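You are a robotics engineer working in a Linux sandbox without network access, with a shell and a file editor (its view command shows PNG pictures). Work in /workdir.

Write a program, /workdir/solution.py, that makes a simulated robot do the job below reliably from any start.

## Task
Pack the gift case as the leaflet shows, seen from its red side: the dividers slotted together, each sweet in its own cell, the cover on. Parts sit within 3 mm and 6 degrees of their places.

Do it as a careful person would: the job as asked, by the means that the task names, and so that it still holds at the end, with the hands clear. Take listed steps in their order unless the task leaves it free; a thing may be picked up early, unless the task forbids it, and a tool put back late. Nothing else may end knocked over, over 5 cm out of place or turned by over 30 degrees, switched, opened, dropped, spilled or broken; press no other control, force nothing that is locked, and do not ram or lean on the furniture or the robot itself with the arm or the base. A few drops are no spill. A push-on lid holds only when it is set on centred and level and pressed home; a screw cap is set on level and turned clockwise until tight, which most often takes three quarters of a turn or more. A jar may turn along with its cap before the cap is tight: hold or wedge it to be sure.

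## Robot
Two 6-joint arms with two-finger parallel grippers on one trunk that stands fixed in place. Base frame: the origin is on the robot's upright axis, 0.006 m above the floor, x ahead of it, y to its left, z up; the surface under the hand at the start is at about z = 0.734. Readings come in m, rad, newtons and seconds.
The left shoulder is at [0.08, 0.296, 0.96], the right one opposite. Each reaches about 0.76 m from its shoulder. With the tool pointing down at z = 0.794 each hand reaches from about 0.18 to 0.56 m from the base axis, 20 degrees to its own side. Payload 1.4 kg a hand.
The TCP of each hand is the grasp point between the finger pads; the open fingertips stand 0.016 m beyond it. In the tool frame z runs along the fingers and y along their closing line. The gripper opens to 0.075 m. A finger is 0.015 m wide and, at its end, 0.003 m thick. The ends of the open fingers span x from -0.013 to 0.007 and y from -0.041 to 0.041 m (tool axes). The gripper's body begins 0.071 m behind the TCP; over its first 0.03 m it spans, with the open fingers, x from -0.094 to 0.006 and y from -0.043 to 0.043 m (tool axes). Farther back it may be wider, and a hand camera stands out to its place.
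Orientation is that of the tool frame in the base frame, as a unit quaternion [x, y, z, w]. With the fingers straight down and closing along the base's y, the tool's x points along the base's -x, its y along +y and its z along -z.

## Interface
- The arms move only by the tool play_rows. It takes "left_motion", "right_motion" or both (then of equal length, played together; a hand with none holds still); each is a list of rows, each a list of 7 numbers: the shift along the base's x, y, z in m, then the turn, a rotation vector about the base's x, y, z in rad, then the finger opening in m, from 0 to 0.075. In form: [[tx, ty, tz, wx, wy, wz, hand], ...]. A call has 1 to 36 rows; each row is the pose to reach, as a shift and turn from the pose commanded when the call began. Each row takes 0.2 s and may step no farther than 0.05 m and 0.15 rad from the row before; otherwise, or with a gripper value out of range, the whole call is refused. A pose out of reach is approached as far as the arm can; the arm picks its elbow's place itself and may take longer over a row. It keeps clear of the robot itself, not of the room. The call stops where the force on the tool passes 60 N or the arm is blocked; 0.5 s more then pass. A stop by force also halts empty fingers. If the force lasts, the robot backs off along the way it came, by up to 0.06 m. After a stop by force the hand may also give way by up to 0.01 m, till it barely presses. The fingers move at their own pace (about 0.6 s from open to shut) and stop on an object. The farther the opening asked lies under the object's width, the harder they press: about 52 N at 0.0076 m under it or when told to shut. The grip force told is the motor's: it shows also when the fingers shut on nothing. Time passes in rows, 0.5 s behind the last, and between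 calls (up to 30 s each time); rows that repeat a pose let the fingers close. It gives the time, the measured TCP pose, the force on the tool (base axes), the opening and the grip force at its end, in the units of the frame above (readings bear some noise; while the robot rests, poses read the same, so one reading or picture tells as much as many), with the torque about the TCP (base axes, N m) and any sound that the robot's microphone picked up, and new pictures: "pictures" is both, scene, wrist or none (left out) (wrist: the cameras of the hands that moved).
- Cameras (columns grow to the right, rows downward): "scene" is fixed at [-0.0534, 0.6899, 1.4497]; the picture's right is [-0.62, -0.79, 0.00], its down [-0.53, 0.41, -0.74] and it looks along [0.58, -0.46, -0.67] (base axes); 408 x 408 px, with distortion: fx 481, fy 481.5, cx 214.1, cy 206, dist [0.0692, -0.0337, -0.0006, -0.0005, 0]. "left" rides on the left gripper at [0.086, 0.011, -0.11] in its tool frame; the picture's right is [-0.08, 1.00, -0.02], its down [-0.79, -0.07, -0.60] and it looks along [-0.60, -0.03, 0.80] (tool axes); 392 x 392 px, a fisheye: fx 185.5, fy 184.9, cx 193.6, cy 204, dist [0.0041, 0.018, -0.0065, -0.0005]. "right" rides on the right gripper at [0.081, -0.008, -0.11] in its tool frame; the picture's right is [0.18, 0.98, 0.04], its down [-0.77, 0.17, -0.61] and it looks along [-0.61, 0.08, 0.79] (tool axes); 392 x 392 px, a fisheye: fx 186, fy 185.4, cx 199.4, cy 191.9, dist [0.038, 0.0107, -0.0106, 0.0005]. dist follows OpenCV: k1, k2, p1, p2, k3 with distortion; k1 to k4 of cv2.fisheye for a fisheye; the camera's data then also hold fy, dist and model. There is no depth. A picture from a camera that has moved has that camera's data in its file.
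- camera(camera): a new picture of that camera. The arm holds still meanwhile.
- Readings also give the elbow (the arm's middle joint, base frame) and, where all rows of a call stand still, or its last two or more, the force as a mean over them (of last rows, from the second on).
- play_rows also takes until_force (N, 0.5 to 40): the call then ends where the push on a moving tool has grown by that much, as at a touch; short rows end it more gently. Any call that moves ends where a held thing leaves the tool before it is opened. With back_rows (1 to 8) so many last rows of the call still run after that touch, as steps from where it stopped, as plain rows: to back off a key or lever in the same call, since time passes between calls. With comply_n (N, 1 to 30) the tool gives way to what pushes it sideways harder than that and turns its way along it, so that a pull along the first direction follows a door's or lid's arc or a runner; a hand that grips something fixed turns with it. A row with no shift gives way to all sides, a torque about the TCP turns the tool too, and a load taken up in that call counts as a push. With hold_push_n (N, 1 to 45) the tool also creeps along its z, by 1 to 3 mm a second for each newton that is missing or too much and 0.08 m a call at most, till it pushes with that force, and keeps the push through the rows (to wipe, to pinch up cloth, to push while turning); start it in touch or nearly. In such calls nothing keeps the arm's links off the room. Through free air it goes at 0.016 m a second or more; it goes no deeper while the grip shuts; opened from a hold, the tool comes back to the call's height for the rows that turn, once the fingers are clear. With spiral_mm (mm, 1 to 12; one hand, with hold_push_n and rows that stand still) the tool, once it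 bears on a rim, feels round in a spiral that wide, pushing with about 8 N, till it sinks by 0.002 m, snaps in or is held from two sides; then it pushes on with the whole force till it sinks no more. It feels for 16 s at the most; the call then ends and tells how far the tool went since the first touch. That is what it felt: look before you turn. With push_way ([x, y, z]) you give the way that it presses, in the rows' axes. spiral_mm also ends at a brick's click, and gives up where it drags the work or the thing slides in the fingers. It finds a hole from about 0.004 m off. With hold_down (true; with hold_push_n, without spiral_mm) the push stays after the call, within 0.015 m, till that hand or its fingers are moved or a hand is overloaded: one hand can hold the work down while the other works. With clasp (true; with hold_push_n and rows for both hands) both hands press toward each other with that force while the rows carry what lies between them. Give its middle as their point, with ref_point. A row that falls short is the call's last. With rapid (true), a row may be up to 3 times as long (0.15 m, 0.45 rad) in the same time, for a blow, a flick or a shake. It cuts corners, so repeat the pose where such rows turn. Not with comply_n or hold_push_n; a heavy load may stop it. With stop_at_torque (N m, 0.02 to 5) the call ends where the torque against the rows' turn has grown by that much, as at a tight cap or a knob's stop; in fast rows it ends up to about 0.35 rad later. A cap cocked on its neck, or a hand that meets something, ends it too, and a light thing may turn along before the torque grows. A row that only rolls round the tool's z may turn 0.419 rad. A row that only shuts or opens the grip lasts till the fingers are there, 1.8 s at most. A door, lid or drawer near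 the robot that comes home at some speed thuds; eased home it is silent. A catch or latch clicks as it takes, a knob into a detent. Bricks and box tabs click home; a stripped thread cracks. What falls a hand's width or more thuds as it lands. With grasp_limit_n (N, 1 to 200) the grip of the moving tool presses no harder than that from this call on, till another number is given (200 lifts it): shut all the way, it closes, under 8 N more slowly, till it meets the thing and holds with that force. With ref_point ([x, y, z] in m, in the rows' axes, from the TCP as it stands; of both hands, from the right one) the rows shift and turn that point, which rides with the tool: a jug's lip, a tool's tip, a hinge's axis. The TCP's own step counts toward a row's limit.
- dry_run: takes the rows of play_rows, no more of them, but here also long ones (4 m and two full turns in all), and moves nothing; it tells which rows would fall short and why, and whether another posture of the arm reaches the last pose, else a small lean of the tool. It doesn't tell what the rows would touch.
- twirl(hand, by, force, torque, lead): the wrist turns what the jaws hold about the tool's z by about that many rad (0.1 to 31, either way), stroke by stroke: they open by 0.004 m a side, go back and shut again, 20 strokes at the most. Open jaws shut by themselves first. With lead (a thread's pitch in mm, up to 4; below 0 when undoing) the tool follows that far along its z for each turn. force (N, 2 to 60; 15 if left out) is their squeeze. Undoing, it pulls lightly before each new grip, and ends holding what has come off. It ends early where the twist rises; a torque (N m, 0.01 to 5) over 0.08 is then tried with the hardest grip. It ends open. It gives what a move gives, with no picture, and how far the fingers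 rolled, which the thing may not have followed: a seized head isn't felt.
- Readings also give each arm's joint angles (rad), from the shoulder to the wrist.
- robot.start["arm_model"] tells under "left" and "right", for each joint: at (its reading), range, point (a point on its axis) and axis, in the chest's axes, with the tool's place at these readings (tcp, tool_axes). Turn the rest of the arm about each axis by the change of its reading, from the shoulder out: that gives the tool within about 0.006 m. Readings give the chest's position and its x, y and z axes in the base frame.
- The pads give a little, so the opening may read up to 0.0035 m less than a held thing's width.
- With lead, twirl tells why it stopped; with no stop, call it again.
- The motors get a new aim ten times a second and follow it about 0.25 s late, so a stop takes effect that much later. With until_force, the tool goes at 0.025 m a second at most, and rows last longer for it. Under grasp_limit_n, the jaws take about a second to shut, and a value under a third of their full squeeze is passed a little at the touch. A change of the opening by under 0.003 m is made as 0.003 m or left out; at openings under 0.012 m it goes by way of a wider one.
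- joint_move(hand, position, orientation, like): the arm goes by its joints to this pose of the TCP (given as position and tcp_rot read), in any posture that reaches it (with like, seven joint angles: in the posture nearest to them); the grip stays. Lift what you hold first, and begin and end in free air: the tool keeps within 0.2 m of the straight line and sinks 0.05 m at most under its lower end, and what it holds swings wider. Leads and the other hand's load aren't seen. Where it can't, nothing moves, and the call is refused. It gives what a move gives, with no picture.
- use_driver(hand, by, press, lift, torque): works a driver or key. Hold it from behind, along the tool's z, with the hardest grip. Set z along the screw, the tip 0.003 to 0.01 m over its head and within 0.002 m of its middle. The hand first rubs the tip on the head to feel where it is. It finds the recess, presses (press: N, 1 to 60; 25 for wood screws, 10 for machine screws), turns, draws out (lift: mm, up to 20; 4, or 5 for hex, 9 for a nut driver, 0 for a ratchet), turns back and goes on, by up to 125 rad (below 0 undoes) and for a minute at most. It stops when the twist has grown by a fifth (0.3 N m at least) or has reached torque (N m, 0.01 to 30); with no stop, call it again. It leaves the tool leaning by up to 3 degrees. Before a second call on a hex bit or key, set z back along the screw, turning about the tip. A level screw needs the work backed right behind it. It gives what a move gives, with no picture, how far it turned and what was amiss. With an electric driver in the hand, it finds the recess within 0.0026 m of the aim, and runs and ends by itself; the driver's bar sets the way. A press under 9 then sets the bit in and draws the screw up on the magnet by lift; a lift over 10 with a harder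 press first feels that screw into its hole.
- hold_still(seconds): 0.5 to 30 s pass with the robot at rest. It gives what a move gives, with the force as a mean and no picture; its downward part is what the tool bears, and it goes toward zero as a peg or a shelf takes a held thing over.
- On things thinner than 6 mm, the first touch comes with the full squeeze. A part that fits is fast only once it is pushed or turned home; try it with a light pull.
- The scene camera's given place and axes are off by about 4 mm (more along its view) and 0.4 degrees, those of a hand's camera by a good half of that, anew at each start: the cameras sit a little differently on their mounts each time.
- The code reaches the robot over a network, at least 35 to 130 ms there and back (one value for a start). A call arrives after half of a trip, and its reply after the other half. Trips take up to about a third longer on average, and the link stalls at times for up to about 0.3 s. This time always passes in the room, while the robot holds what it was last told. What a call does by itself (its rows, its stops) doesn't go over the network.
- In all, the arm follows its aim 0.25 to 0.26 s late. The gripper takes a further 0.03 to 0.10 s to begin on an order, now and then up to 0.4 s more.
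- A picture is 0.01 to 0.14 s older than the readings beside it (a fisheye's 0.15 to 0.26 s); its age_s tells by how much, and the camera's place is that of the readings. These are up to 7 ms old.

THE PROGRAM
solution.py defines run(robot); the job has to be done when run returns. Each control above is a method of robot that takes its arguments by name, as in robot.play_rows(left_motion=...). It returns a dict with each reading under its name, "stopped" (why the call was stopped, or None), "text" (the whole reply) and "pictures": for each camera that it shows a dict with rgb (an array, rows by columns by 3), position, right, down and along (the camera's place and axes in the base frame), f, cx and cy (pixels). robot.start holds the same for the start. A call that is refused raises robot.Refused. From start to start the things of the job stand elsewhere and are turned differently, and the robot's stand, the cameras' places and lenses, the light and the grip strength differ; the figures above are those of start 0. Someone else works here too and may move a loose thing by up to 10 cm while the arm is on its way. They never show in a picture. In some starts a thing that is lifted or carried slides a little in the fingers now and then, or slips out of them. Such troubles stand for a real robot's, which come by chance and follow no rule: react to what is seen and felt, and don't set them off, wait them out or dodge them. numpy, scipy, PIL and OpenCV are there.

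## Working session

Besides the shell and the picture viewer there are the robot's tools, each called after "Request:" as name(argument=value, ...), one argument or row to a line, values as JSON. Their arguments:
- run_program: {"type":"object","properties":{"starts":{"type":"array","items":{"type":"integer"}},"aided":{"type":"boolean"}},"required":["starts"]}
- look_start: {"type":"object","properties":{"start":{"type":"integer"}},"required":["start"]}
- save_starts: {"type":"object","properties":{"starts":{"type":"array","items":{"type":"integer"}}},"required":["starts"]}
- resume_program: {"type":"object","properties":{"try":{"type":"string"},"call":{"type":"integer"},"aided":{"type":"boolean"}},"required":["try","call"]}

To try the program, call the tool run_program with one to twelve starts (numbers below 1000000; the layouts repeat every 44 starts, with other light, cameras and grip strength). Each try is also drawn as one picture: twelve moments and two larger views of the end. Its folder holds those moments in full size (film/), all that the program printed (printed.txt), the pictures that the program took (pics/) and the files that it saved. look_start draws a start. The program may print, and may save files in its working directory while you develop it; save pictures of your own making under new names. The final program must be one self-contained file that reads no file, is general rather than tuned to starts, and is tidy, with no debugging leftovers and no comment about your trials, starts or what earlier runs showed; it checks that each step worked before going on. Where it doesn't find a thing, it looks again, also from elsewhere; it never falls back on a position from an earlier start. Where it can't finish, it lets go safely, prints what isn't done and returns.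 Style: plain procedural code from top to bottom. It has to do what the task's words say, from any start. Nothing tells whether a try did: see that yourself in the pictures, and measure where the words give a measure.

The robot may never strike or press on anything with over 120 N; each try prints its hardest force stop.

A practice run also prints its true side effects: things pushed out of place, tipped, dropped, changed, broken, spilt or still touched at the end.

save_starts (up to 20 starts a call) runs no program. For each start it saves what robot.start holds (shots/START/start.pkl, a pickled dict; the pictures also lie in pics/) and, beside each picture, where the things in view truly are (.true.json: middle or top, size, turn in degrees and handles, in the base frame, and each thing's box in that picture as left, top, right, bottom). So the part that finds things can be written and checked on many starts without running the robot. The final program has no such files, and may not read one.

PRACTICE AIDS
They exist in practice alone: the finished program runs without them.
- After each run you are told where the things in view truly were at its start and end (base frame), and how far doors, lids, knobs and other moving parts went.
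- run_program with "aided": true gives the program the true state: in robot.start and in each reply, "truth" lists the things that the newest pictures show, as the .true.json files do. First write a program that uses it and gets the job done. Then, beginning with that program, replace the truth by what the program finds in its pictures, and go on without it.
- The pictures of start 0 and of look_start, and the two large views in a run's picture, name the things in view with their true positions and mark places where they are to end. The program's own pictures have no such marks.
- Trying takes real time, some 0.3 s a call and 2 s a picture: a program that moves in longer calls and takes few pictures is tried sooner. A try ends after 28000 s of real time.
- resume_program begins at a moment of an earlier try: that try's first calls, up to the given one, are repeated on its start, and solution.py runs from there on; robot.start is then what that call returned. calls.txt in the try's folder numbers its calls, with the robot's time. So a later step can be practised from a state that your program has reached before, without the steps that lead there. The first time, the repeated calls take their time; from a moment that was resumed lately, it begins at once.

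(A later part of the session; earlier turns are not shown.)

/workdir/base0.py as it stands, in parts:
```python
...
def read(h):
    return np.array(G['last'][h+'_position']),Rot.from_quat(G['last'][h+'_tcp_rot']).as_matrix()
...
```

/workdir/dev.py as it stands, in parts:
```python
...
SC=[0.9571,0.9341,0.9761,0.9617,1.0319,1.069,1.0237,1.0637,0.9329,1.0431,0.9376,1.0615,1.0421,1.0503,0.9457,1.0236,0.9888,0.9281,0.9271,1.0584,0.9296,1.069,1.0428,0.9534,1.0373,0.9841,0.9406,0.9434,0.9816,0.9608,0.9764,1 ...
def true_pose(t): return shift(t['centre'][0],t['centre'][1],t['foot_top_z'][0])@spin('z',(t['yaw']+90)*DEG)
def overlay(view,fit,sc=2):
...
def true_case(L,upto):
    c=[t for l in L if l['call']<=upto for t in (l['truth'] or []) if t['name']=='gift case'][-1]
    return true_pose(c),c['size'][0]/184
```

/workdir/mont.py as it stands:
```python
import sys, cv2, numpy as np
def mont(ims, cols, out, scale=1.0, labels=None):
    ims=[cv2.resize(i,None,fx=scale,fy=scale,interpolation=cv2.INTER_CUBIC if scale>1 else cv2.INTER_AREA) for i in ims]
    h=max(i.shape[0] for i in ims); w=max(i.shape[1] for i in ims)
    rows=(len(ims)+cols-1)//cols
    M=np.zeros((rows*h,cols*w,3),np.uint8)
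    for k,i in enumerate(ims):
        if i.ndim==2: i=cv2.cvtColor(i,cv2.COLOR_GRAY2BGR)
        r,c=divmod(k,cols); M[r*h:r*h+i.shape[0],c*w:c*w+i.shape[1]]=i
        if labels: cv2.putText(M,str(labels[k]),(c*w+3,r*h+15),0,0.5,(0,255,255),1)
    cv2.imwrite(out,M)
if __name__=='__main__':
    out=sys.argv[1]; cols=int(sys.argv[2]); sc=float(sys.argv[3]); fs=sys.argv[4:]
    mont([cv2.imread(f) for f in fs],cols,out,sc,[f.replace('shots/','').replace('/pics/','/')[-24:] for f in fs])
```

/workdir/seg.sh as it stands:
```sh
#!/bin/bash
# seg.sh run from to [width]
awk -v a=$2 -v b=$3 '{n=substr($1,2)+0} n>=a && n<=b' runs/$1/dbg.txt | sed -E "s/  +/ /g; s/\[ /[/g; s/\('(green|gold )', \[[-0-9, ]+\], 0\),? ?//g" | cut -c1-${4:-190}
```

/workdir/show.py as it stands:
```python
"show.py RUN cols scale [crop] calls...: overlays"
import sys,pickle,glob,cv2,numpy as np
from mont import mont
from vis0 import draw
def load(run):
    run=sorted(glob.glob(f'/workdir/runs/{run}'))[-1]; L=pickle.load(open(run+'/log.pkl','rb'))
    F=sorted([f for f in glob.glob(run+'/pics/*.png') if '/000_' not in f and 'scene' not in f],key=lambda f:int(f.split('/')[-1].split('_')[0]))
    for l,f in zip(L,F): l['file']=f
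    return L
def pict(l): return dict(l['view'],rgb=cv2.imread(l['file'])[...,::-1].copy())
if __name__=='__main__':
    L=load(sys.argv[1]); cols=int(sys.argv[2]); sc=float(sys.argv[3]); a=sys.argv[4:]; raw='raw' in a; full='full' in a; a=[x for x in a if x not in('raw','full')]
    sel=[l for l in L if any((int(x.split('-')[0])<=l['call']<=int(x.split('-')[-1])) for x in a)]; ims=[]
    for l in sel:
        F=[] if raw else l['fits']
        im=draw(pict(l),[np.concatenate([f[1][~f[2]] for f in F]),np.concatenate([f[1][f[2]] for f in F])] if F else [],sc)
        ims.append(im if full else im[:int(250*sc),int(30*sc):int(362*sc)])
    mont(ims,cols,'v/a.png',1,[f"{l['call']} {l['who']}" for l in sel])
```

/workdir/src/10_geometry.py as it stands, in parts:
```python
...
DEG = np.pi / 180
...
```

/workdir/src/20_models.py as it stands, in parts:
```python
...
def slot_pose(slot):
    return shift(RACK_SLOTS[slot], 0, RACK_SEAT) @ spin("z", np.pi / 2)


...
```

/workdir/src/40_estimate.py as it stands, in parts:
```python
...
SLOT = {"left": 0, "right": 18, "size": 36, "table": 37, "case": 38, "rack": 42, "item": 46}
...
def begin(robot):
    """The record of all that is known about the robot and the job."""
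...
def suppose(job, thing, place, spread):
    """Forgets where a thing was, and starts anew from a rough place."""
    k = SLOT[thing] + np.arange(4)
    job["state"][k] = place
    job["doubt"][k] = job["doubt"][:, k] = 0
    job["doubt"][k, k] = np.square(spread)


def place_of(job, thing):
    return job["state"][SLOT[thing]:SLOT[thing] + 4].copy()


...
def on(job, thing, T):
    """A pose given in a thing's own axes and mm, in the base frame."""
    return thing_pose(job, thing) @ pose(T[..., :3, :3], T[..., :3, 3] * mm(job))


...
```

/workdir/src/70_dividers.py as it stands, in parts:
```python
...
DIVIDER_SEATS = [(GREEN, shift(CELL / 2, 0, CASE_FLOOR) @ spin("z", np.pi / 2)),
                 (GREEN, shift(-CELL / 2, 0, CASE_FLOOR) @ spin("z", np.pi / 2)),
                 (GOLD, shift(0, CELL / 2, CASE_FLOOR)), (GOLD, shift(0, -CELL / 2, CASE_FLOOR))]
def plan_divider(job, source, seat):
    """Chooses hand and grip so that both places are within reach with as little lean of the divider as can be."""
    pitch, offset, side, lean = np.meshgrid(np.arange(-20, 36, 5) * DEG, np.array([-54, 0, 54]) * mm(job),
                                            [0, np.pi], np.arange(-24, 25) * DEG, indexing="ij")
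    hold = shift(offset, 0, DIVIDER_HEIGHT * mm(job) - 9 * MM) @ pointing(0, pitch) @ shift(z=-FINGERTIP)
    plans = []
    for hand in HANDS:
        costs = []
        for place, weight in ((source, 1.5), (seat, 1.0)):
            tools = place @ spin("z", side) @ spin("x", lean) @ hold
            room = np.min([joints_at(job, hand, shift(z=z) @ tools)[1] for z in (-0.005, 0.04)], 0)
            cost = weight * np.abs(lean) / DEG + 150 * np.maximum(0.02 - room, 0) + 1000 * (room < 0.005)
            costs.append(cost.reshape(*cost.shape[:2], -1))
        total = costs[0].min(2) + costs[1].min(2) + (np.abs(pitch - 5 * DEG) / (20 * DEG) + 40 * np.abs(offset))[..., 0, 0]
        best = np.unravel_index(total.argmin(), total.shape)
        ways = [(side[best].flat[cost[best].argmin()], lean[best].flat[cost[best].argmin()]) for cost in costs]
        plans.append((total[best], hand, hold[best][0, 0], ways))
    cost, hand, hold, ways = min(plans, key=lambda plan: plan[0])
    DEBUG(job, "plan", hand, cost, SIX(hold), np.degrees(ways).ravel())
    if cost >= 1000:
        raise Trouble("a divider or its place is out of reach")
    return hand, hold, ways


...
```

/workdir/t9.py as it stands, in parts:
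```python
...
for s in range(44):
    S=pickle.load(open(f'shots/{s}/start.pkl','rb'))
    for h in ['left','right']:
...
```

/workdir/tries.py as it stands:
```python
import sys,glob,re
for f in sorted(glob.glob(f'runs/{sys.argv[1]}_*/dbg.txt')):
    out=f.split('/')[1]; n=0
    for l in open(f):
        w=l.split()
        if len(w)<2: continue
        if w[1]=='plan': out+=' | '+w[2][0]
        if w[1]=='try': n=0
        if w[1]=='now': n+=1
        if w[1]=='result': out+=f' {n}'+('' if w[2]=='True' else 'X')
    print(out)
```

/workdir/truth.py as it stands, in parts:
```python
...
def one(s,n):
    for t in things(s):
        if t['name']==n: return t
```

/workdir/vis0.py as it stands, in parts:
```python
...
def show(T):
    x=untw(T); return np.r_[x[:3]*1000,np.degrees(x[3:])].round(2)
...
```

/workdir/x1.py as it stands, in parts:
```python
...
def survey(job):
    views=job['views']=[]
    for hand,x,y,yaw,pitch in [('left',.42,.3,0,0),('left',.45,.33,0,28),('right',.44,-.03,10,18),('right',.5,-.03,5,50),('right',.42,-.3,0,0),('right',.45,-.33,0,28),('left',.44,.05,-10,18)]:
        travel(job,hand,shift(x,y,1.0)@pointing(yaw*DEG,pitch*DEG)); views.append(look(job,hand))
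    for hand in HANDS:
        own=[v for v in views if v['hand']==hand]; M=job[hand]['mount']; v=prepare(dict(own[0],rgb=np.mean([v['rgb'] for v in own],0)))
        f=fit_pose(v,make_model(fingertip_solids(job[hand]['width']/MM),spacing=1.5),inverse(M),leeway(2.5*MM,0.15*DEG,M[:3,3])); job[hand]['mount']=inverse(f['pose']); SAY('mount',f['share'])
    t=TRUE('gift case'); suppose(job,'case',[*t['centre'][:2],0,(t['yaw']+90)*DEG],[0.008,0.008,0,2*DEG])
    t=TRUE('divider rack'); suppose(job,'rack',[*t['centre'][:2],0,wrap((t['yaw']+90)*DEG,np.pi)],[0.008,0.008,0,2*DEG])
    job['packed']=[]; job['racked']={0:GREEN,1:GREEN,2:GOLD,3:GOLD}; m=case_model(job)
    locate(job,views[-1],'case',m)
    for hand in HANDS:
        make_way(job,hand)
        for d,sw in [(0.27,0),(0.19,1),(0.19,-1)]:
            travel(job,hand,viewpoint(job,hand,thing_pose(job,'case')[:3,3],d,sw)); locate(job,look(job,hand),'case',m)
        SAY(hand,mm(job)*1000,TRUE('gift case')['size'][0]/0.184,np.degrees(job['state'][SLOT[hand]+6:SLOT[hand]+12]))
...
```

```bash
cd /workdir && cat truth.py && cat > t13.py <<'E'
exec(open('dev.py').read())
import inspect
class R: pass
def DEBUG(*a): pass
def truejob(s):
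    r=R(); r.start=pickle.load(open(f'shots/{s}/start.pkl','rb')); job=begin(r); c=TR.one(s,'gift case'); k=TR.one(s,'divider rack')
    job['state'][SLOT['size']]=SC[s%44]; job['state'][SLOT['table']]=c['foot_top_z'][0]
    suppose(job,'case',[*c['centre'][:2],0,(c['yaw']+90)*DEG],[0]*4); suppose(job,'rack',[*k['centre'][:2],0,(k['yaw']+90)*DEG],[0]*4)
    job.update(packed=[],sweets=[],racked={},working='left'); return job
if __name__=='__main__':
  src=open('src/70_dividers.py').read()
  for s in range(44):
    try: job=truejob(s)
    except Exception as e: print(s,'?',e); continue
    out=[]
    for top in (36,41,46):
        exec(src.replace('-20, 36, 5',f'-20, {top}, 5'))
        o=[]
        for slot,(m,seat) in enumerate(DIVIDER_SEATS):
            h,hold,w=plan_divider(job,on(job,'rack',slot_pose(slot)),on(job,'case',seat)); o.append((h[0],round(np.degrees(np.arctan2(hold[0,2],-hold[2,2]))),round(np.degrees(w[0][1])),round(np.degrees(w[1][1]))))
        out.append([x for x in o if abs(x[2])+abs(x[3])>1])
    if out[0]: print(s,place_of(job,'case').round(2),*out)
E
python3 t13.py; ./seg.sh 014_start7 60 130 170 | grep -v " fit " | head -60
```

```text
import json,pickle,numpy as np
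def things(s):
    T={}
    for c in ['scene','left','right']:
        for t in json.load(open(f'/workdir/shots/{s}/pics/000_{c}.true.json'))['things']:
            T[(t['name'],tuple(t['centre']))]=t
    return list(T.values())
def one(s,n):
    for t in things(s):
        if t['name']==n: return t
0 ? 'NoneType' object is not subscriptable
[60] mv l travel<look_at [591.5 86. 821.7] lag [1. 0.3 1.9] [-2 2 -11 7 -4 -4] F [-2.2, 1.5, -0.6] w 0.0137 0.1 
[61] inspect 0.3404 [-0.36 0.24 -4.09 1.95 -4.35 -0.04] [('green', [22, 2, 24], 2)]
[61] plan left 8.487 [-9.18 0. 25.34 0. 145.01 0. ] [180. 0. 180. 5.]
[62] mv l travel<look_at [455.6 -140.2 837.6] lag [1.2 1.6 -3.8] [-3 13 -13 10 2 2] F [-3.5, 3.7, -0.8] w 0.0137 0.1 
[63] find rack 0.8171 0.4892 -0.158 0.3142
[63] slots {1: 4, 2: 5, 3: 5}
[63] plan left 8.474 [-9.18 0. 25.34 0. 145.01 0. ] [180. 0. 180. 5.]
[64] mv l travel<take_divider [462.7 -153.5 828.2] lag [0.1 -1. 2.4] [2 1 -11 8 3 3] F [-0.2, 0.4, 0.2] w 0.0198 0.1 
[66] mv l glide<take_divider [464.7 -151.1 787.6] lag [-0.2 -0.7 2.2] [2 -3 -3 5 5 0] F [1.1, -0.8, -0.1] w 0.0198 0.1 
[68] mv l glide<take_divider [465. -151.1 769.3] lag [0. -0.8 4.2] [2 -10 4 0 4 0] F [-0.3, -0.3, 0.5] w 0.0198 0.1 
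[69] mv l steer<take_divider [464.9 -150.7 765.5] lag [-0. -1.2 3.8] [2 -9 4 -2 3 0] F [-6.5, 5.1, 1.0] w 0.0198 0.1 
[70] mv l grip<take_divider [465.7 -151.3 766.1] lag [0.8 -1.7 4.4] [1 -7 -1 0 1 0] F [1.3, -1.1, 2.0] w 0.0027 51.8 
[72] mv l glide<take_divider [464.3 -149.5 771.8] lag [-0.6 0.6 -5. ] [0 14 -11 7 1 0] F [-1.7, 0.6, -1.2] w 0.0027 52.2 
[73] mv l glide<take_divider [462.9 -148.7 818.5] lag [-2.2 1.3 -6.4] [1 5 12 -5 0 -2] F [1.0, -0.9, -0.6] w 0.0027 52.3 
[74] mv l travel<insert_divider [612.6 105.1 830.3] lag [1.5 -2. 5. ] [6 -1 -18 7 12 7] F [-1.0, 0.7, 0.8] w 0.0027 51.4 
[75] mv l glide<insert_divider [609.8 107.3 800.5] lag [-0.9 -0.1 -0.9] [3 2 -2 4 8 6] F [0.9, 0.1, -0.3] w 0.0027 51.8 
[76] try
[77] mv l work_in<enter_grooves [610.1 104.3 792.5] lag [-1.9 -1.2 -3.7] [5 9 -8 10 8 -7] F [-7.2, 1.5, 0.4] w 0.0027 52.4 
[77] now [-5. 0. 0. 25.45 37.45] [0 0 0 0 0] [-4.86 1.02 2.2 22.81 32.71]
[78] mv l steer<enter_grooves [612. 104.4 790.9] lag [-1.3 -1.3 -0.9] [4 5 -10 13 7 -6] F [0.3, 0.1, -1.1] w 0.0027 52.3 
[79] mv l steer<enter_grooves [611.5 104.8 787.9] lag [-1.4 -0.9 -0.8] [4 1 -1 7 7 -8] F [0.5, -0.9, -0.4] w 0.0027 51.9 
[79] now [-4.69 -0.06 0.06 17.33 29.27]
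[80] mv l work_in<enter_grooves [614.1 110.6 788.5] lag [2.4 -11.8 6.2] [12 6 -26 -3 -26 -1] F [8.3, -3.4, 0.1] w 0.0027 51.6 
[80] now [0. 0. 0. 16.45 27.45] [0. 2. 0.67 0. 0. ] [1.21 -2.88 -3.21 18.75 28.9 ]
[81] mv l work_in<enter_grooves [612.6 111.6 783.3] lag [5.3 -11.1 12.3] [5 -7 -18 -12 -42 -3] F [2.1, -2.6, 1.1] w 0.0027 52.1 
[81] now [0.5 0. 0. 16.45 19.45] [0 0 2 0 0] [3.22 -1.23 -1.74 16.54 19.83]
[81] result True [('green', [20, 2, 20], 3), ('green', [29, -2, 35], 5)]
[82] mv l work_in<insert_divider [614.6 109.7 787.5] lag [1.8 -2.1 4.4] [1 6 -27 14 -6 -2] F [-2.2, 0.3, 0.8] w 0.0027 52 
[82] now [3.22 -1.23 -1.74 16.54 19.83] [0 0 0 0 0] [1.07 -3.58 -3.4 20.29 24.66]
[83] mv l grip<let_go [614.6 109.5 787.1] lag [1.8 -2.1 3.9] [1 12 -37 21 -5 -4] F [0.7, -0.6, 1.2] w 0.0137 0 
[84] mv l glide<let_go [596. 112.2 821.5] lag [1.8 -2.1 5. ] [3 41 -103 51 1 -1] F [0.4, -0.6, 0.3] w 0.0137 0 
[85] mv l travel<look_at [592. 86.1 818.7] lag [0.6 0.9 -0.4] [-4 7 -13 8 -8 -4] F [2.9, -0.1, 0.1] w 0.0137 0.1 
[86] inspect 0.3701 [-2.17 1.07 -11.62 3.32 1.77 0.06] [('green', [20, 2, 20], 3), ('green', [30, -3, 26], 14)]
[86] STEP green divider
[86] plan left 1.5 [-9.18 0. 25.39 0. 145.01 0. ] [180. 0. 180. 0.]
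[87] mv l travel<look_at [456.3 -140.5 835.5] lag [-0. 1.9 -5.1] [0 8 2 1 10 4] F [2.0, -1.6, 0.4] w 0.0137 0.1 
[88] find rack 0.8969 0.4869 -0.1587 0.3142
[88] slots {2: 5, 3: 5}
[88] plan left 1.5 [-9.18 0. 25.4 0. 145.01 0. ] [180. 0. 180. 0.]
[89] mv l travel<look_at [455.7 -142.3 836.2] lag [-0.4 2.1 -4.4] [-1 5 5 1 4 5] F [-2.8, 4.7, -0.7] w 0.0137 0.1 
[90] find rack 0.8946 0.4877 -0.1595 0.3142
[90] slots {2: 5, 3: 5}
[90] plan left 1.5 [-9.18 0. 25.4 0. 145.01 0. ] [180. 0. 180. 0.]
[91] mv l travel<look_at [457.5 -144.1 840. ] lag [-0.4 0.4 -0.5] [1 2 -3 5 5 1] F [-1.0, 0.8, -0.4] w 0.0137 0 
[92] find rack 0.8849 0.4896 -0.1551 0.3142
[92] slots {2: 5, 3: 5}
[92] plan left 1.5 [-9.18 0. 25.4 0. 145.01 0. ] [180. 0. 180. 0.]
[93] mv l travel<look_at [457.2 -143.5 837.5] lag [-0.1 -0.2 -3. ] [1 15 -21 15 4 0] F [0.9, -0.4, -0.2] w 0.0137 0 
[94] find rack 0.8847 0.4888 -0.1583 0.3142
[94] slots {2: 5, 3: 5}
[94] plan left 1.5 [-9.18 0. 25.4 0. 145.01 0. ] [180. 0. 180. 0.]
[95] mv l travel<look_at [456.5 -142.7 836.4] lag [-1.6 1.4 -4.2] [2 6 1 6 5 0] F [1.5, -1.8, 0.1] w 0.0137 0 
[96] find rack 0.8891 0.4896 -0.1591 0.3142
[96] slots {2: 5, 3: 5}
[96] plan left 1.5 [-9.18 0. 25.4 0. 145.01 0. ] [180. 0. 180. 0.]
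[97] mv l travel<look_at [456.9 -143. 836.3] lag [-1.5 1.2 -4.2] [1 7 -1 6 4 1] F [0.6, -0.9, 0.1] w 0.0137 0.1 
[98] find rack 0.8882 0.4899 -0.1593 0.3142
[98] slots {2: 5, 3: 5}
[98] plan left 1.5 [-9.18 0. 25.4 0. 145.01 0. ] [180. 0. 180. 0.]
[99] mv l travel<look_at [457.6 -143.8 837.3] lag [-1.2 0.7 -3.2] [1 6 -1 5 2 0] F [-0.6, 1.1, -1.1] w 0.0137 0.1 Traceback (most recent call last):
  File "/workdir/t13.py", line 20, in <module>
    h,hold,w=plan_divider(job,on(job,'rack',slot_pose(slot)),on(job,'case',seat)); o.append((h[0],round(np.degrees(np.arctan2(hold[0,2],-hold[2,2]))),round(np.degrees(w[0][1])),round(np.degrees(w[1][1]))))
             ~~~~~~~~~~~~^^^^^^^^^^^^^^^^^^^^^^^^^^^^^^^^^^^^^^^^^^^^^^^^^^^^^^^^
  File "<string>", line 28, in plan_divider
NameError: name 'SIX' is not defined. Did you mean: 'six'?
```

```bash
cd /workdir && sed -i 's/^def DEBUG(\*a): pass/def DEBUG(*a): pass\nSIX=six/; s/job=truejob(s)$/job=truejob(s or 44)/' t13.py && python3 t13.py; ./seg.sh 014_start7 47 60 170 | grep -v " fit "; python3 tries.py 014_start24 | head -30
```

```text
0 ? 'NoneType' object is not subscriptable
2 ? 'NoneType' object is not subscriptable
3 ? 'NoneType' object is not subscriptable
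4 ? 'NoneType' object is not subscriptable
7 [0.58 0.1  0.   0.05] [('l', 35, 0, 6)] [('l', 40, 0, 5)] [('l', 45, 0, 4)]
8 ? 'NoneType' object is not subscriptable
16 ? 'NoneType' object is not subscriptable
17 ? 'NoneType' object is not subscriptable
18 ? 'NoneType' object is not subscriptable
23 ? 'NoneType' object is not subscriptable
28 ? 'NoneType' object is not subscriptable
29 ? 'NoneType' object is not subscriptable
31 ? 'NoneType' object is not subscriptable
32 ? 'NoneType' object is not subscriptable
35 ? 'NoneType' object is not subscriptable
36 [ 0.6   0.05  0.   -0.07] [('r', -20, 0, 13), ('r', 35, 0, 4)] [('r', 40, 0, -12)] [('r', 45, 0, -9)]
37 [ 0.57 -0.03  0.   -0.05] [('r', -20, 0, 2)] [] [('r', 45, 0, -2)]
38 ? 'NoneType' object is not subscriptable
39 ? 'NoneType' object is not subscriptable
41 ? 'NoneType' object is not subscriptable
43 ? 'NoneType' object is not subscriptable
[47] try
[48] mv l work_in<enter_grooves [608.5 105.8 790.5] lag [-2.3 0.8 -3.5] [1 2 6 4 5 -3] F [8.3, -1.4, -0.1] w 0.0027 52 
[48] now [-5. 0. 0. 25.4 37.4] [0 0 0 0 0] [-3.58 2.11 2.33 22.55 32.9 ]
[49] mv l steer<enter_grooves [611.9 104.1 791. ] lag [-0.7 -0.2 1.4] [2 1 -9 13 4 -4] F [5.4, -1.3, 0.0] w 0.0027 51.6 
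[50] mv l steer<enter_grooves [611.5 103.9 787.4] lag [-0.2 -1. 2.5] [3 0 -12 14 3 -5] F [5.4, -0.7, -0.6] w 0.0027 52.2 
[51] mv l steer<enter_grooves [610. 104.2 782.9] lag [-0.9 -1.4 -0.2] [3 7 -16 16 2 -7] F [-6.2, 0.4, -0.1] w 0.0027 52.7 
[52] mv l steer<enter_grooves [610.4 104.3 781.2] lag [-1. -1.4 -3.6] [3 6 0 -3 1 0] F [0.9, -0.5, -0.5] w 0.0027 52.3 
[52] now [-5.47 0.68 -0.12 12.31 24.79]
[53] mv l work_in<enter_grooves [613.4 113.5 783.6] lag [2.7 -9.2 3.3] [10 6 -16 -10 -19 -5] F [2.8, -1.8, 0.6] w 0.0027 52.1 
[53] now [0. 0. 0. 16.4 27.4] [0. 2. 0.67 0. 0. ] [4.04 -3.26 -3.8 16.4 25.15]
[54] mv l work_in<enter_grooves [613. 113.3 783.4] lag [6.7 -9.7 14.3] [4 -15 -9 -20 -35 0] F [8.9, -1.4, 1.8] w 0.0027 52.1 
[54] now [0.5 0. 0. 16.4 19.4] [0 0 2 0 0] [4.67 -2.43 -3.74 18.91 21.43]
[55] mv l work_in<enter_grooves [612.1 113.5 783.2] lag [2. -7.4 3.1] [8 -1 -1 -16 -16 -3] F [2.1, -2.5, 0.2] w 0.0027 52.2 
[55] now [0. 0. 0. 16.4 27.4] [0. 3. 1. 0. 0.] [4.25 -1.78 -2.58 16.48 24.15]
[56] mv l work_in<enter_grooves [601.1 114.4 771. ] lag [-4.9 -8.5 1.5] [9 -7 13 -3 -26 12] F [4.5, -2.4, -0.2] w 0.0027 52.3 
[56] now [0.5 0. 0. 16.4 19.4] [0 0 3 0 0] [6.86 11.17 8.54 8.01 7.08]
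[56] result True [('green', [22, 2, 23], 3)]
[57] mv l work_in<insert_divider [599.3 113.5 771.4] lag [-0.9 -0.9 0.6] [-2 5 -11 11 -14 1] F [7.2, -1.1, -0.7] w 0.0027 52.4 
[57] now [6.86 11.17 8.54 8.01 7.08] [0 0 0 0 0] [5.78 12.11 9.68 7.61 8.6 ]
[58] mv l grip<let_go [598.9 113.5 770.1] lag [-1.3 -0.8 -0.8] [0 5 -7 9 -6 0] F [-1.1, 0.2, 0.3] w 0.0137 0.1 
[59] mv l glide<let_go [599. 113.3 829.4] lag [0.2 0.1 -0.7] [0 2 0 -1 0 0] F [7.3, -0.6, -1.0] w 0.0137 0 
[60] mv l travel<look_at [591.5 86. 821.7] lag [1. 0.3 1.9] [-2 2 -11 7 -4 -4] F [-2.2, 1.5, -0.6] w 0.0137 0.1 
```

```bash
cd /workdir && for r in 013_start20 013_start24 013_start30 013_start7 014_start20 014_start24 014_start30 012_start36; do echo == $r; awk '/STEP green/{p=1} /STEP gold/{p=0} p' runs/$r/dbg.txt | grep -E "^\[[0-9]+\] (now|result|plan|inspect)" | sed -E "s/  +/ /g; s/\[ /[/g; s/ \]/]/g" | grep -v "now \[-5\. \|now \[0. 0. 0. [0-9.]* [0-9.]*\] \[0. 0. 0\|now \[0 0 0 0 0" | sed -E 's/now \[[^]]*\] \[([^]]*)\] /\1 > /; s/\.([0-9])[0-9]/.\1/g' | cut -c1-90 | paste -sd'|' | cut -c1-1000; done
```

```text
== 013_start20
[30] plan right 0.2 [-2.7 0. 25.1 0. 170.0 0.] [0. 0. 0. 0.]|[32] plan right 0.2 [-2.7 0. 25.0 0. 170.0 0.] [0. 0. 0. 0.]|[48] now [-4.8 -0.9 -0.2 14.2 26.2]|[49] 0. 2. 0.6 0. 0. > [0.9 -4.4 -3.9 13.7 24.3]|[50] 0 0 2 0 0 > [4.1 2.1 0.6 8.7 10.3]|[51] result True [('green', [27, 0, 16], 0)]|[52] 0 0 0 0 0 > [0.5 2.1 1.6 -2.2 -2.5]|[56] inspect 0.655 [-0.1 -0.0 -0.1 1.0 0.3 0.0] [('green', [28, 0, 15], 0)]|[56] plan right 0 [-1.3 0. 25.4 0. 175.0 0.] [0. 0. 0. 0.]|[58] plan right 0 [-1.3 0. 25.4 0. 175.0 0.] [0. 0. 0. 0.]|[74] now [-5.0 0.3 0.2 12.7 24.9]|[75] 0. 2. 0.6 0. 0. > [0.4 -4.2 -3.9 13.6 24.0]|[76] 0 0 2 0 0 > [1.3 1.3 0. 13.6 18.2]|[77] 0. 3. 1. 0. 0. > [3.7 -6.8 -5.7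 16.1 23.9]|[78] 0 0 3 0 0 > [3.7 0.7 -0.5 8.6 10.2]|[79] result True [('green', [28, -1, 15], 0), ('green', [-29, -1, 17], 1)]|[80] 0 0 0 0 0 > [0.3 2.0 2.4 -1.2 -1.6]|[84] inspect 0.825 [-0.2 -0.5 0.6 -3.2 0.2 0.0] [('green', [28, 0, 15], 0), ('green', [-27
== 013_start24
[30] plan right 0.2 [-2.7 0. 27.5 0. 170.0 0.] [0. 0. 0. 0.]|[32] plan right 0.2 [-2.7 0. 27.5 0. 170.0 0.] [0. 0. 0. 0.]|[47] now [-5.6 1.4 1.4 15.5 28.2]|[48] 0. 2. 0.6 0. 0. > [2.1 -2.4 -2.6 14.3 23.9]|[49] 0 0 2 0 0 > [3.5 3.3 2.3 9.7 11.3]|[50] result True [('green', [27, -1, 16], 0)]|[51] 0 0 0 0 0 > [0.3 1.4 1.2 -0.8 -1.0]|[55] inspect 0.7 [0.3 -0.0 -1.2 -1.3 -0. 0.] [('green', [28, 0, 15], 0)]|[55] plan right 0 [-1.3 0. 27.7 0. 175.0 0.] [0. 0. 0. 0.]|[57] plan right 0 [-1.3 0. 27.7 0. 175.0 0.] [0. 0. 0. 0.]|[72] now [-5.6 1.4 1.2 15.5 27.8]|[73] 0. 2. 0.6 0. 0. > [1.7 -4.1 -3.3 17.1 26.8]|[74] 0 0 2 0 0 > [2.6 1.7 0.6 11.1 13.3]|[76] result True [('green', [28, 0, 15], 0), ('green', [-27, 0, 16], 1)]|[77] 0 0 0 0 0 > [0.1 -0.4 -0.2 -0.4 -0.0]|[81] inspect 0.998 [0.3 -0.7 0. -1.2 0.1 -0.] [('green', [28, 0, 15], 0), ('green', [-27, 
== 013_start30
[31] plan right 0.7 [2.7 0. 26.4 -0. -170.0 -0.] [0. 0. 180. 0.]|[33] plan right 0.7 [2.7 0. 26.4 -0. -170.0 -0.] [0. 0. 180. 0.]|[50] now [-4.9 0.8 0.2 14.6 26.9]|[51] 0. 2. 0.6 0. 0. > [2.6 -3.2 -2.6 15.6 25.1]|[52] 0 0 2 0 0 > [3.8 5.0 2.6 8.1 10.8]|[53] result True [('green', [28, -1, 16], 1)]|[54] 0 0 0 0 0 > [0.8 1.9 2.0 -0.9 -0.6]|[58] inspect 0.721 [-0.5 -0.1 -1.4 -2.1 0.0 0.0] [('green', [28, -1, 15], 0)]|[58] plan right 0 [-1.3 0. 26.5 0. 175.0 0.] [0. 0. 0. 0.]|[60] plan right 0 [-1.3 0. 26.5 0. 175.0 0.] [0. 0. 0. 0.]|[76] now [-5.2 1.4 1.5 15. 27.5]|[77] 0. 2. 0.6 0. 0. > [0.3 -4.0 -4.1 16.3 27.0]|[78] 0 0 2 0 0 > [1.6 -0.7 -1.7 14.5 18.7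]|[79] 0. 3. 1. 0. 0. > [0.5 -4.8 -3.3 15.2 24.6]|[80] 0 0 3 0 0 > [1.8 -1.9 -3.8 15.1 18.6]|[81] 0. 4. 1.3 0. 0. > [13.5 -5.6 -5.8 21.1 24.5]|[82] 0 0 4 0 0 > [16.0 -3.3 -6.0 21.1 15.9]|[82] result False [('green', [28, -1, 15], 0), ('green', [-22, 16, 36], 2)]|[89] now [-5.0 1.7 1.2 12.6 24.9]|[90] 0. 2. 0.6 0. 0. > [0.0 -2.5 -2.1 15.5 2
== 013_start7
[30] plan left 8.34 [-9.1 0. 25.3 0. 145.0 0.] [180. 0. 180. 5.]|[34] plan left 8.39 [-9.1 0. 25.3 0. 145.0 0.] [180. 0. 180. 5.]|[55] now [-5.1 -0.2 0.0 15.5 27.8]|[56] 0. 2. 0.6 0. 0. > [2.8 -1.2 -1.1 16.6 26.2]|[57] 0 0 2 0 0 > [5.5 3.7 3.0 9.1 8.1]|[57] result True [('green', [26, 0, 26], 4)]|[58] 0 0 0 0 0 > [2.6 4.5 4.6 7.8 8.]|[62] inspect 0.776 [0.5 -0.2 -0.6 -3.5 0.2 -0.0] [('green', [28, 0, 15], 0)]|[62] plan left 1.5 [-9.1 0. 25.3 0. 145.0 0.] [180. 0. 180. 0.]|[64] plan left 1.5 [-9.1 0. 25.3 0. 145.0 0.] [180. 0. 180. 0.]|[84] now [-4.6 -1.1 -0.5 15.0 28.5]|[85] 0. 2. 0.6 0. 0. > [3.1 -3.5 -2.2 17.8 28.0]|[86] 0 0 2 0 0 > [4.3 -7.3 -5.2 12.4 14.0]|[87] result True [('green', [27, 0, 15], 0), ('green', [-31, 1, 19], 1)]|[88] 0 0 0 0 0 > [-0.1 -6.5 -6.1 -1.9 -0.6]|[92] inspect 0.9 [0.0 -0.2 -0.4 -2.0 0.0 -0.] [('green', [28, 0, 15], 0), ('green', [-27, 
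== 014_start20
[30] plan right 0.2 [-2.7 0. 25.1 0. 170.0 0.] [0. 0. 0. 0.]|[32] plan right 0.2 [-2.7 0. 25.1 0. 170.0 0.] [0. 0. 0. 0.]|[48] now [-5.2 1.2 1.0 13.4 25.5]|[49] 0. 2. 0.6 0. 0. > [0.3 -1.8 -1.5 14.3 25.0]|[50] 0 0 2 0 0 > [3.2 3.0 1.6 7.0 9.2]|[51] result True [('green', [27, -1, 16], 0)]|[52] 0 0 0 0 0 > [0.3 0.9 1.2 -1.6 -1.6]|[56] inspect 0.65 [-0.0 -0.0 -0.9 -0.4 0.5 -0.0] [('green', [28, 0, 15], 0)]|[56] plan right 0 [-1.3 0. 25.4 0. 175.0 0.] [0. 0. 0. 0.]|[58] plan right 0 [-1.3 0. 25.4 0. 175.0 0.] [0. 0. 0. 0.]|[76] now [-4.7 -0.0 0.2 12.2 24.5]|[77] 0. 2. 0.6 0. 0. > [0.7 -3.5 -2.8 14.1 24.3]|[78] 0 0 2 0 0 > [3.7 1.2 0.0 14.4 17.5]|[79] 0. 3. 1. 0. 0. > [3.5 -5.2 -4.0 15.9 24.1]|[80] 0 0 3 0 0 > [4.1 1.7 0.5 9.9 11.3]|[81] result True [('green', [28, 0, 15], 0), ('green', [-29, 1, 19], 1)]|[82] 0 0 0 0 0 > [-0.3 2.4 2.3 -0.3 0.4]|[86] inspect 0.848 [-0.2 -0.2 -1.0 -2.6 0.6 -0.0] [('green', [28, 0, 15], 0), ('green', [-
== 014_start24
[30] plan right 0.2 [-2.7 0. 27.4 0. 170.0 0.] [0. 0. 0. 0.]|[32] plan right 0.2 [-2.7 0. 27.4 0. 170.0 0.] [0. 0. 0. 0.]|[47] now [-4.2 0.1 0.5 16.0 28.5]|[48] 0. 2. 0.6 0. 0. > [1.3 -2.5 -2.1 15.9 25.7]|[49] 0 0 2 0 0 > [2.4 3.6 2.0 7.2 10.0]|[50] result True [('green', [28, 0, 16], 1)]|[51] 0 0 0 0 0 > [0.2 1.0 1.3 -0.3 -0.3]|[55] inspect 0.807 [0.1 -0.1 -1.1 -1.5 -0.2 -0.0] [('green', [28, 0, 15], 0)]|[55] plan right 0 [-1.3 0. 27.6 0. 175.0 0.] [0. 0. 0. 0.]|[57] plan right 0 [-1.3 0. 27.6 0. 175.0 0.] [0. 0. 0. 0.]|[73] now [-5.4 1.4 0.8 16.4 28.4]|[74] 0. 2. 0.6 0. 0. > [2.9 -4.7 -4.4 17.3 25.7]|[75] 0 0 2 0 0 > [3.7 1.8 0.3 13.1 14.3]|[77] result True [('green', [28, 1, 15], 0), ('green', [-27, 1, 16], 1)]|[78] 0 0 0 0 0 > [1.3 -0.2 -0.6 -0.0 -0.1]|[82] inspect 0.991 [0.0 -0.5 0.2 -1.0 -0.1 0.0] [('green', [28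, 1, 15], 0), ('green', [-27
== 014_start30
[31] plan right 0.7 [2.7 0. 26.4 -0. -170.0 -0.] [0. 0. 180. 0.]|[33] plan right 0.7 [2.7 0. 26.4 -0. -170.0 -0.] [0. 0. 180. 0.]|[50] now [-5.2 0.6 0.9 14.0 26.8]|[51] 0. 2. 0.6 0. 0. > [2.7 -0.5 -0.3 15.3 25.1]|[52] 0 0 2 0 0 > [4.1 10.2 7.7 8.7 11.6]|[53] result True [('green', [27, -1, 16], 1)]|[54] 0 0 0 0 0 > [-0.3 1.6 1.0 0.2 1.5]|[58] inspect 0.721 [-0.4 -0.0 -1.1 -2.6 0.1 -0.] [('green', [28, 0, 15], 0)]|[58] plan right 0 [-1.3 0. 26.6 0. 175.0 0.] [0. 0. 0. 0.]|[60] plan right 0 [-1.3 0. 26.6 0. 175.0 0.] [0. 0. 0. 0.]|[76] now [-5.8 1.1 0.8 14.3 27.3]|[77] 0. 2. 0.6 0. 0. > [1.8 -3.3 -3.2 15.2 24.9]|[78] 0 0 2 0 0 > [3.4 0.9 0.0 11.5 13.0]|[80] result True [('green', [28, -1, 15], 0), ('green', [-29, 0, 16], 0)]|[81] 0 0 0 0 0 > [-1.0 1.3 1.3 -1.3 -0.8]|[85] inspect 0.971 [-0.1 -0.2 -0.8 -1.1 0.0 0.0] [('green', [28, -1, 15], 0), ('green', [-
== 012_start36
```

View /workdir/runs/014_start24/film.png

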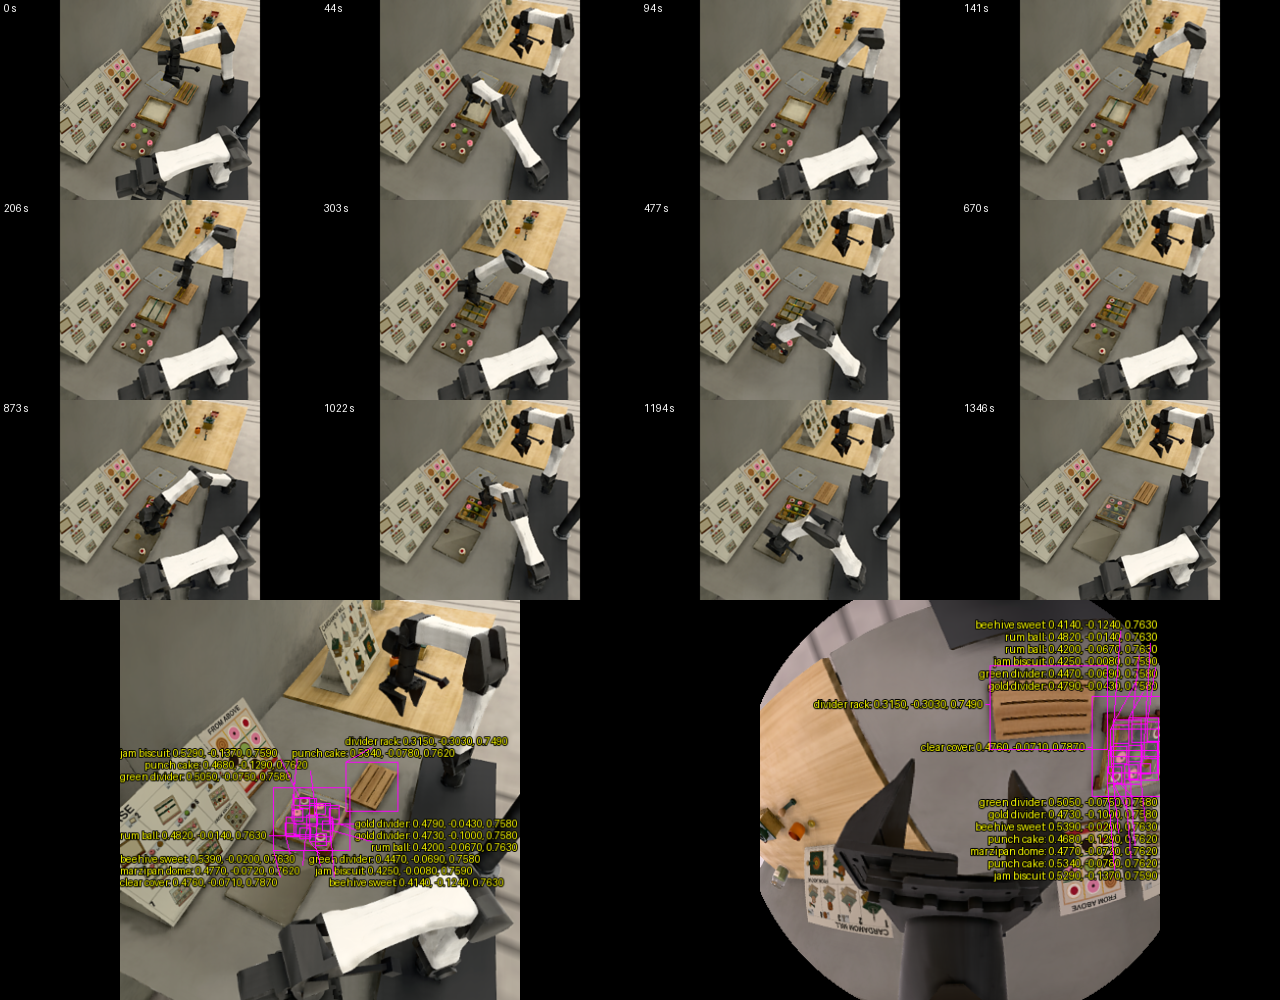

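```bash
cd /workdir && awk '/STEP cover/{p=1} p' runs/014_start24/dbg.txt | sed -E "s/  +/ /g; s/\[ /[/g; s/ \]/]/g" | cut -c1-150 | tail -42; python3 - <<'E'
import show
for r in ('014_start24','014_start30'):
    L=show.load(r)
    for t in L[-1]['truth']:
        if 'c' in t['name'][:1] or 'case' in t['name']: print({k:v for k,v in t.items() if k!='box'})
E
```

```text
[740] fit held 0.77 296 [-0.01 0.25 0.28 0.18 -0.27 -0.08]
[740] fit case 0.69 78 [2.83 -1.12 -0.51 -0.09 -0.26 -0.15]
[741] mv r travel<put_cover [468.2 -77.8 831.8] lag [-4.1 -2.2 -12.3] [-3 32 -10 18 -9 -4] F [1.1, 0.3, -4.1] w 0.0266 26.6 
[742] mv r glide<put_cover [465.8 -77.2 819.3] lag [-5.2 -2.8 -6.4] [-2 14 -4 22 -7 -4] F [-3.6, -1.6, -2.3] w 0.0266 26.9 
[743] fit held 0.88 296 [0.36 0. 0.15 0.25 -0.22 0.12]
[743] fit case 0.33 616 [-0.81 -1.71 -0.62 -0.09 0.19 0.25]
[743] try [0.76 0.09 1.79 0.47 -0.59 0.03]
[744] mv r work_in<seat_cover [468.6 -74.9 813.] lag [-2.2 -0.7 -3.5] [-1 5 5 0 -7 -2] F [-0.4, -0.4, -1.6] w 0.0266 26.8 
[744] now [0. 0. 0. 13.11 13.11] [0 0 0 0 0] [-2.66 -0.76 -1.31 8.55 10.66]
[745] mv r steer<seat_cover [469.1 -75.1 812.8] lag [-3.5 -1.5 -5.7] [-2 10 3 5 -9 -6] F [-0.7, -1.0, -1.7] w 0.0266 26.6 
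[746] mv r steer<seat_cover [468.9 -75. 812.4] lag [-5. -2.1 -8.4] [-2 17 0 13 -9 -1] F [-1.5, -0.5, -3.0] w 0.0266 26.7 
[747] mv r steer<seat_cover [469.3 -74.7 813.] lag [-6.1 -2.4 -10.3] [-1 23 -5 21 -9 1] F [-0.3, 0.1, -2.4] w 0.0266 26.4 
[748] mv r steer<seat_cover [470.5 -74.3 812.6] lag [-6. -2.4 -12.7] [1 29 -6 19 -3 5] F [-3.5, -2.5, -2.4] w 0.0266 26.6 
[749] mv r steer<seat_cover [469.9 -73.5 812.9] lag [-6.1 -2.9 -14.8] [-2 35 -8 21 -7 1] F [1.0, -0.8, -3.0] w 0.0266 26.9 
[750] mv r work_in<seat_cover [469.6 -73.5 805.3] lag [-1.1 0.4 -0.] [0 3 -7 11 -4 0] F [1.1, 0.9, -0.2] w 0.0266 26.7 
[750] now [0 0 0 2 2] [0 0 0 0 0] [-1.74 0.7 0.18 1.15 2.72]
[751] mv r work_in<seat_cover [469.4 -73.5 804.1] lag [4. 3.4 8.1] [1 -10 -13 4 -2 2] F [0.9, 0.5, 4.5] w 0.0266 27 
[751] now [0 0 0 0 0] [0 0 0 0 0] [-1.94 0.49 0.36 -0.07 1.54]
[752] mv r work_in<seat_cover [468.6 -73.8 802.5] lag [26.4 14.7 33.7] [0 -49 -46 -24 2 0] F [-2.2, -0.9, 9.4] w 0.0266 26.4 
[752] now [0 0 0 0 0] [0 0 0 0 0] [-3.05 0.06 -0.4 -2.44 0.52]
[753] mv r work_in<seat_cover [470. -73. 804.7] lag [-1.1 1.5 1.4] [3 3 -13 17 -4 1] F [1.7, -0.8, 2.5] w 0.0266 26.3 
[753] now [0 0 0 0 0] [0 0 0 0 0] [-1.41 1.2 0.89 0.46 2.19]
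[753] result True [('clear', [0, 1, 43], 0)]
[754] mv r grip<let_go [469.8 -73.2 804.7] lag [-1. 0.8 1.4] [1 3 -14 20 -5 2] F [0.0, 0.0, -1.3] w 0.0448 0 
[755] mv r glide<let_go [469.6 -73.1 858.9] lag [-0.3 0.2 -5.9] [1 15 -3 -1 -1 -1] F [-1.0, 1.0, -0.8] w 0.0448 0 
[756] mv r travel<look_at [564. -364.8 864.2] lag [2.9 0. 2.6] [2 12 -34 14 4 0] F [-8.7, 0.6, -1.5] w 0.0448 0.1 
[757] cover 0.1043 0.6474 -0.3361
[758] mv r travel<park [254.2 -449.1 999.2] lag [4. 0.7 -0.8] [11 7 -5 -6 -1 3] F [0.5, 0.7, 0.1] w 0.0448 0.1 
[759] mv l travel<look_round [427.8 303.6 1000.4] lag [-0.9 1.8 1.8] [-5 -6 2 2 -2 -7] F [-1.1, 0.3, -0.4] w 0.0749 0 
[761] mv l travel<look_round [449.1 327.4 999.] lag [-1. -0.9 -1.] [3 6 -6 11 3 3] F [1.3, -0.9, 1.6] w 0.0749 0.1 
[763] mv r travel<look_round [443.1 -33.4 1003.3] lag [2. -1.9 3.3] [-8 17 -45 26 -8 -7] F [-0.8, -1.0, -0.3] w 0.0746 0 
[765] mv r travel<look_round [430.6 -297.6 996.5] lag [1. 1.1 -2.] [5 8 -4 0 6 5] F [0.8, -0.5, -0.1] w 0.0746 0.1 
[767] mv r travel<look_round [449.2 -328.1 998.8] lag [-0.8 1.9 -1.2] [6 4 -3 8 4 7] F [0.6, -0.5, 1.1] w 0.0746 0.1 
[769] mv l travel<look_round [439. 50.7 1002.4] lag [-1.9 -0.7 2.4] [3 -12 12 -5 -1 1] F [-0.4, 1.7, -0.2] w 0.0749 0.1 
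[770] result [104.91 -303.43 0. 0. 0. -14.92] [('clear', [0, 1, 43], 0)]
[771] mv l travel<park [251.5 449.5 1000.9] lag [1.1 0.1 0.9] [6 2 -6 2 5 1] F [1.5, 0.0, 0.0] w 0.0749 0.2 
[772] mv r travel<look_at [461.7 -94.2 826.3] lag [2.9 -1.3 2.4] [-3 -3 -5 0 7 5] F [0.0, -0.1, 0.7] w 0.0746 0.1 
[774] mv r travel<look_at [468.1 -62.1 843.9] lag [0.6 1.5 1.4] [0 2 -8 4 -6 -4] F [-1.0, -1.3, 0.2] w 0.0746 0.1 
[776] mv r travel<look_at [495.5 -49. 823.3] lag [1.5 2. 1.4] [4 2 -10 0 7 7] F [-0.1, -0.7, 0.5] w 0.0746 0.1 
[778] mv r travel<park [252.2 -449.2 999.6] lag [2. 0.6 -0.4] [8 8 -6 2 2 4] F [0.3, 0.0, -0.9] w 0.0746 0.1 
[778] END [('rum b', [-54, -1, 20], 0), ('rum b', [0, 56, 20], 0), ('jam b', [-55, 56, 16], 0), ('jam b', [57, -57, 16], 0), ('marzi', [1, 0, 19], 0),
[778] cpu 46.05
{'name': 'clear cover', 'centre': [0.476, -0.071, 0.787], 'size': [0.191, 0.191, 0.049], 'yaw': 174.0, 'tilt': 0, 'foot_top_z': [0.762, 0.811]}
{'name': 'gift case', 'centre': [0.476, -0.072, 0.756], 'size': [0.191, 0.191, 0.028], 'yaw': -96.0, 'tilt': 0, 'foot_top_z': [0.742, 0.77]}
{'name': 'clear cover', 'centre': [0.545, -0.132, 0.783], 'size': [0.18, 0.18, 0.046], 'yaw': -5.0, 'tilt': 0, 'foot_top_z': [0.76, 0.806]}
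{'name': 'gift case', 'centre': [0.544, -0.132, 0.755], 'size': [0.18, 0.18, 0.026], 'yaw': -95.0, 'tilt': 0, 'foot_top_z': [0.741, 0.768]}
```

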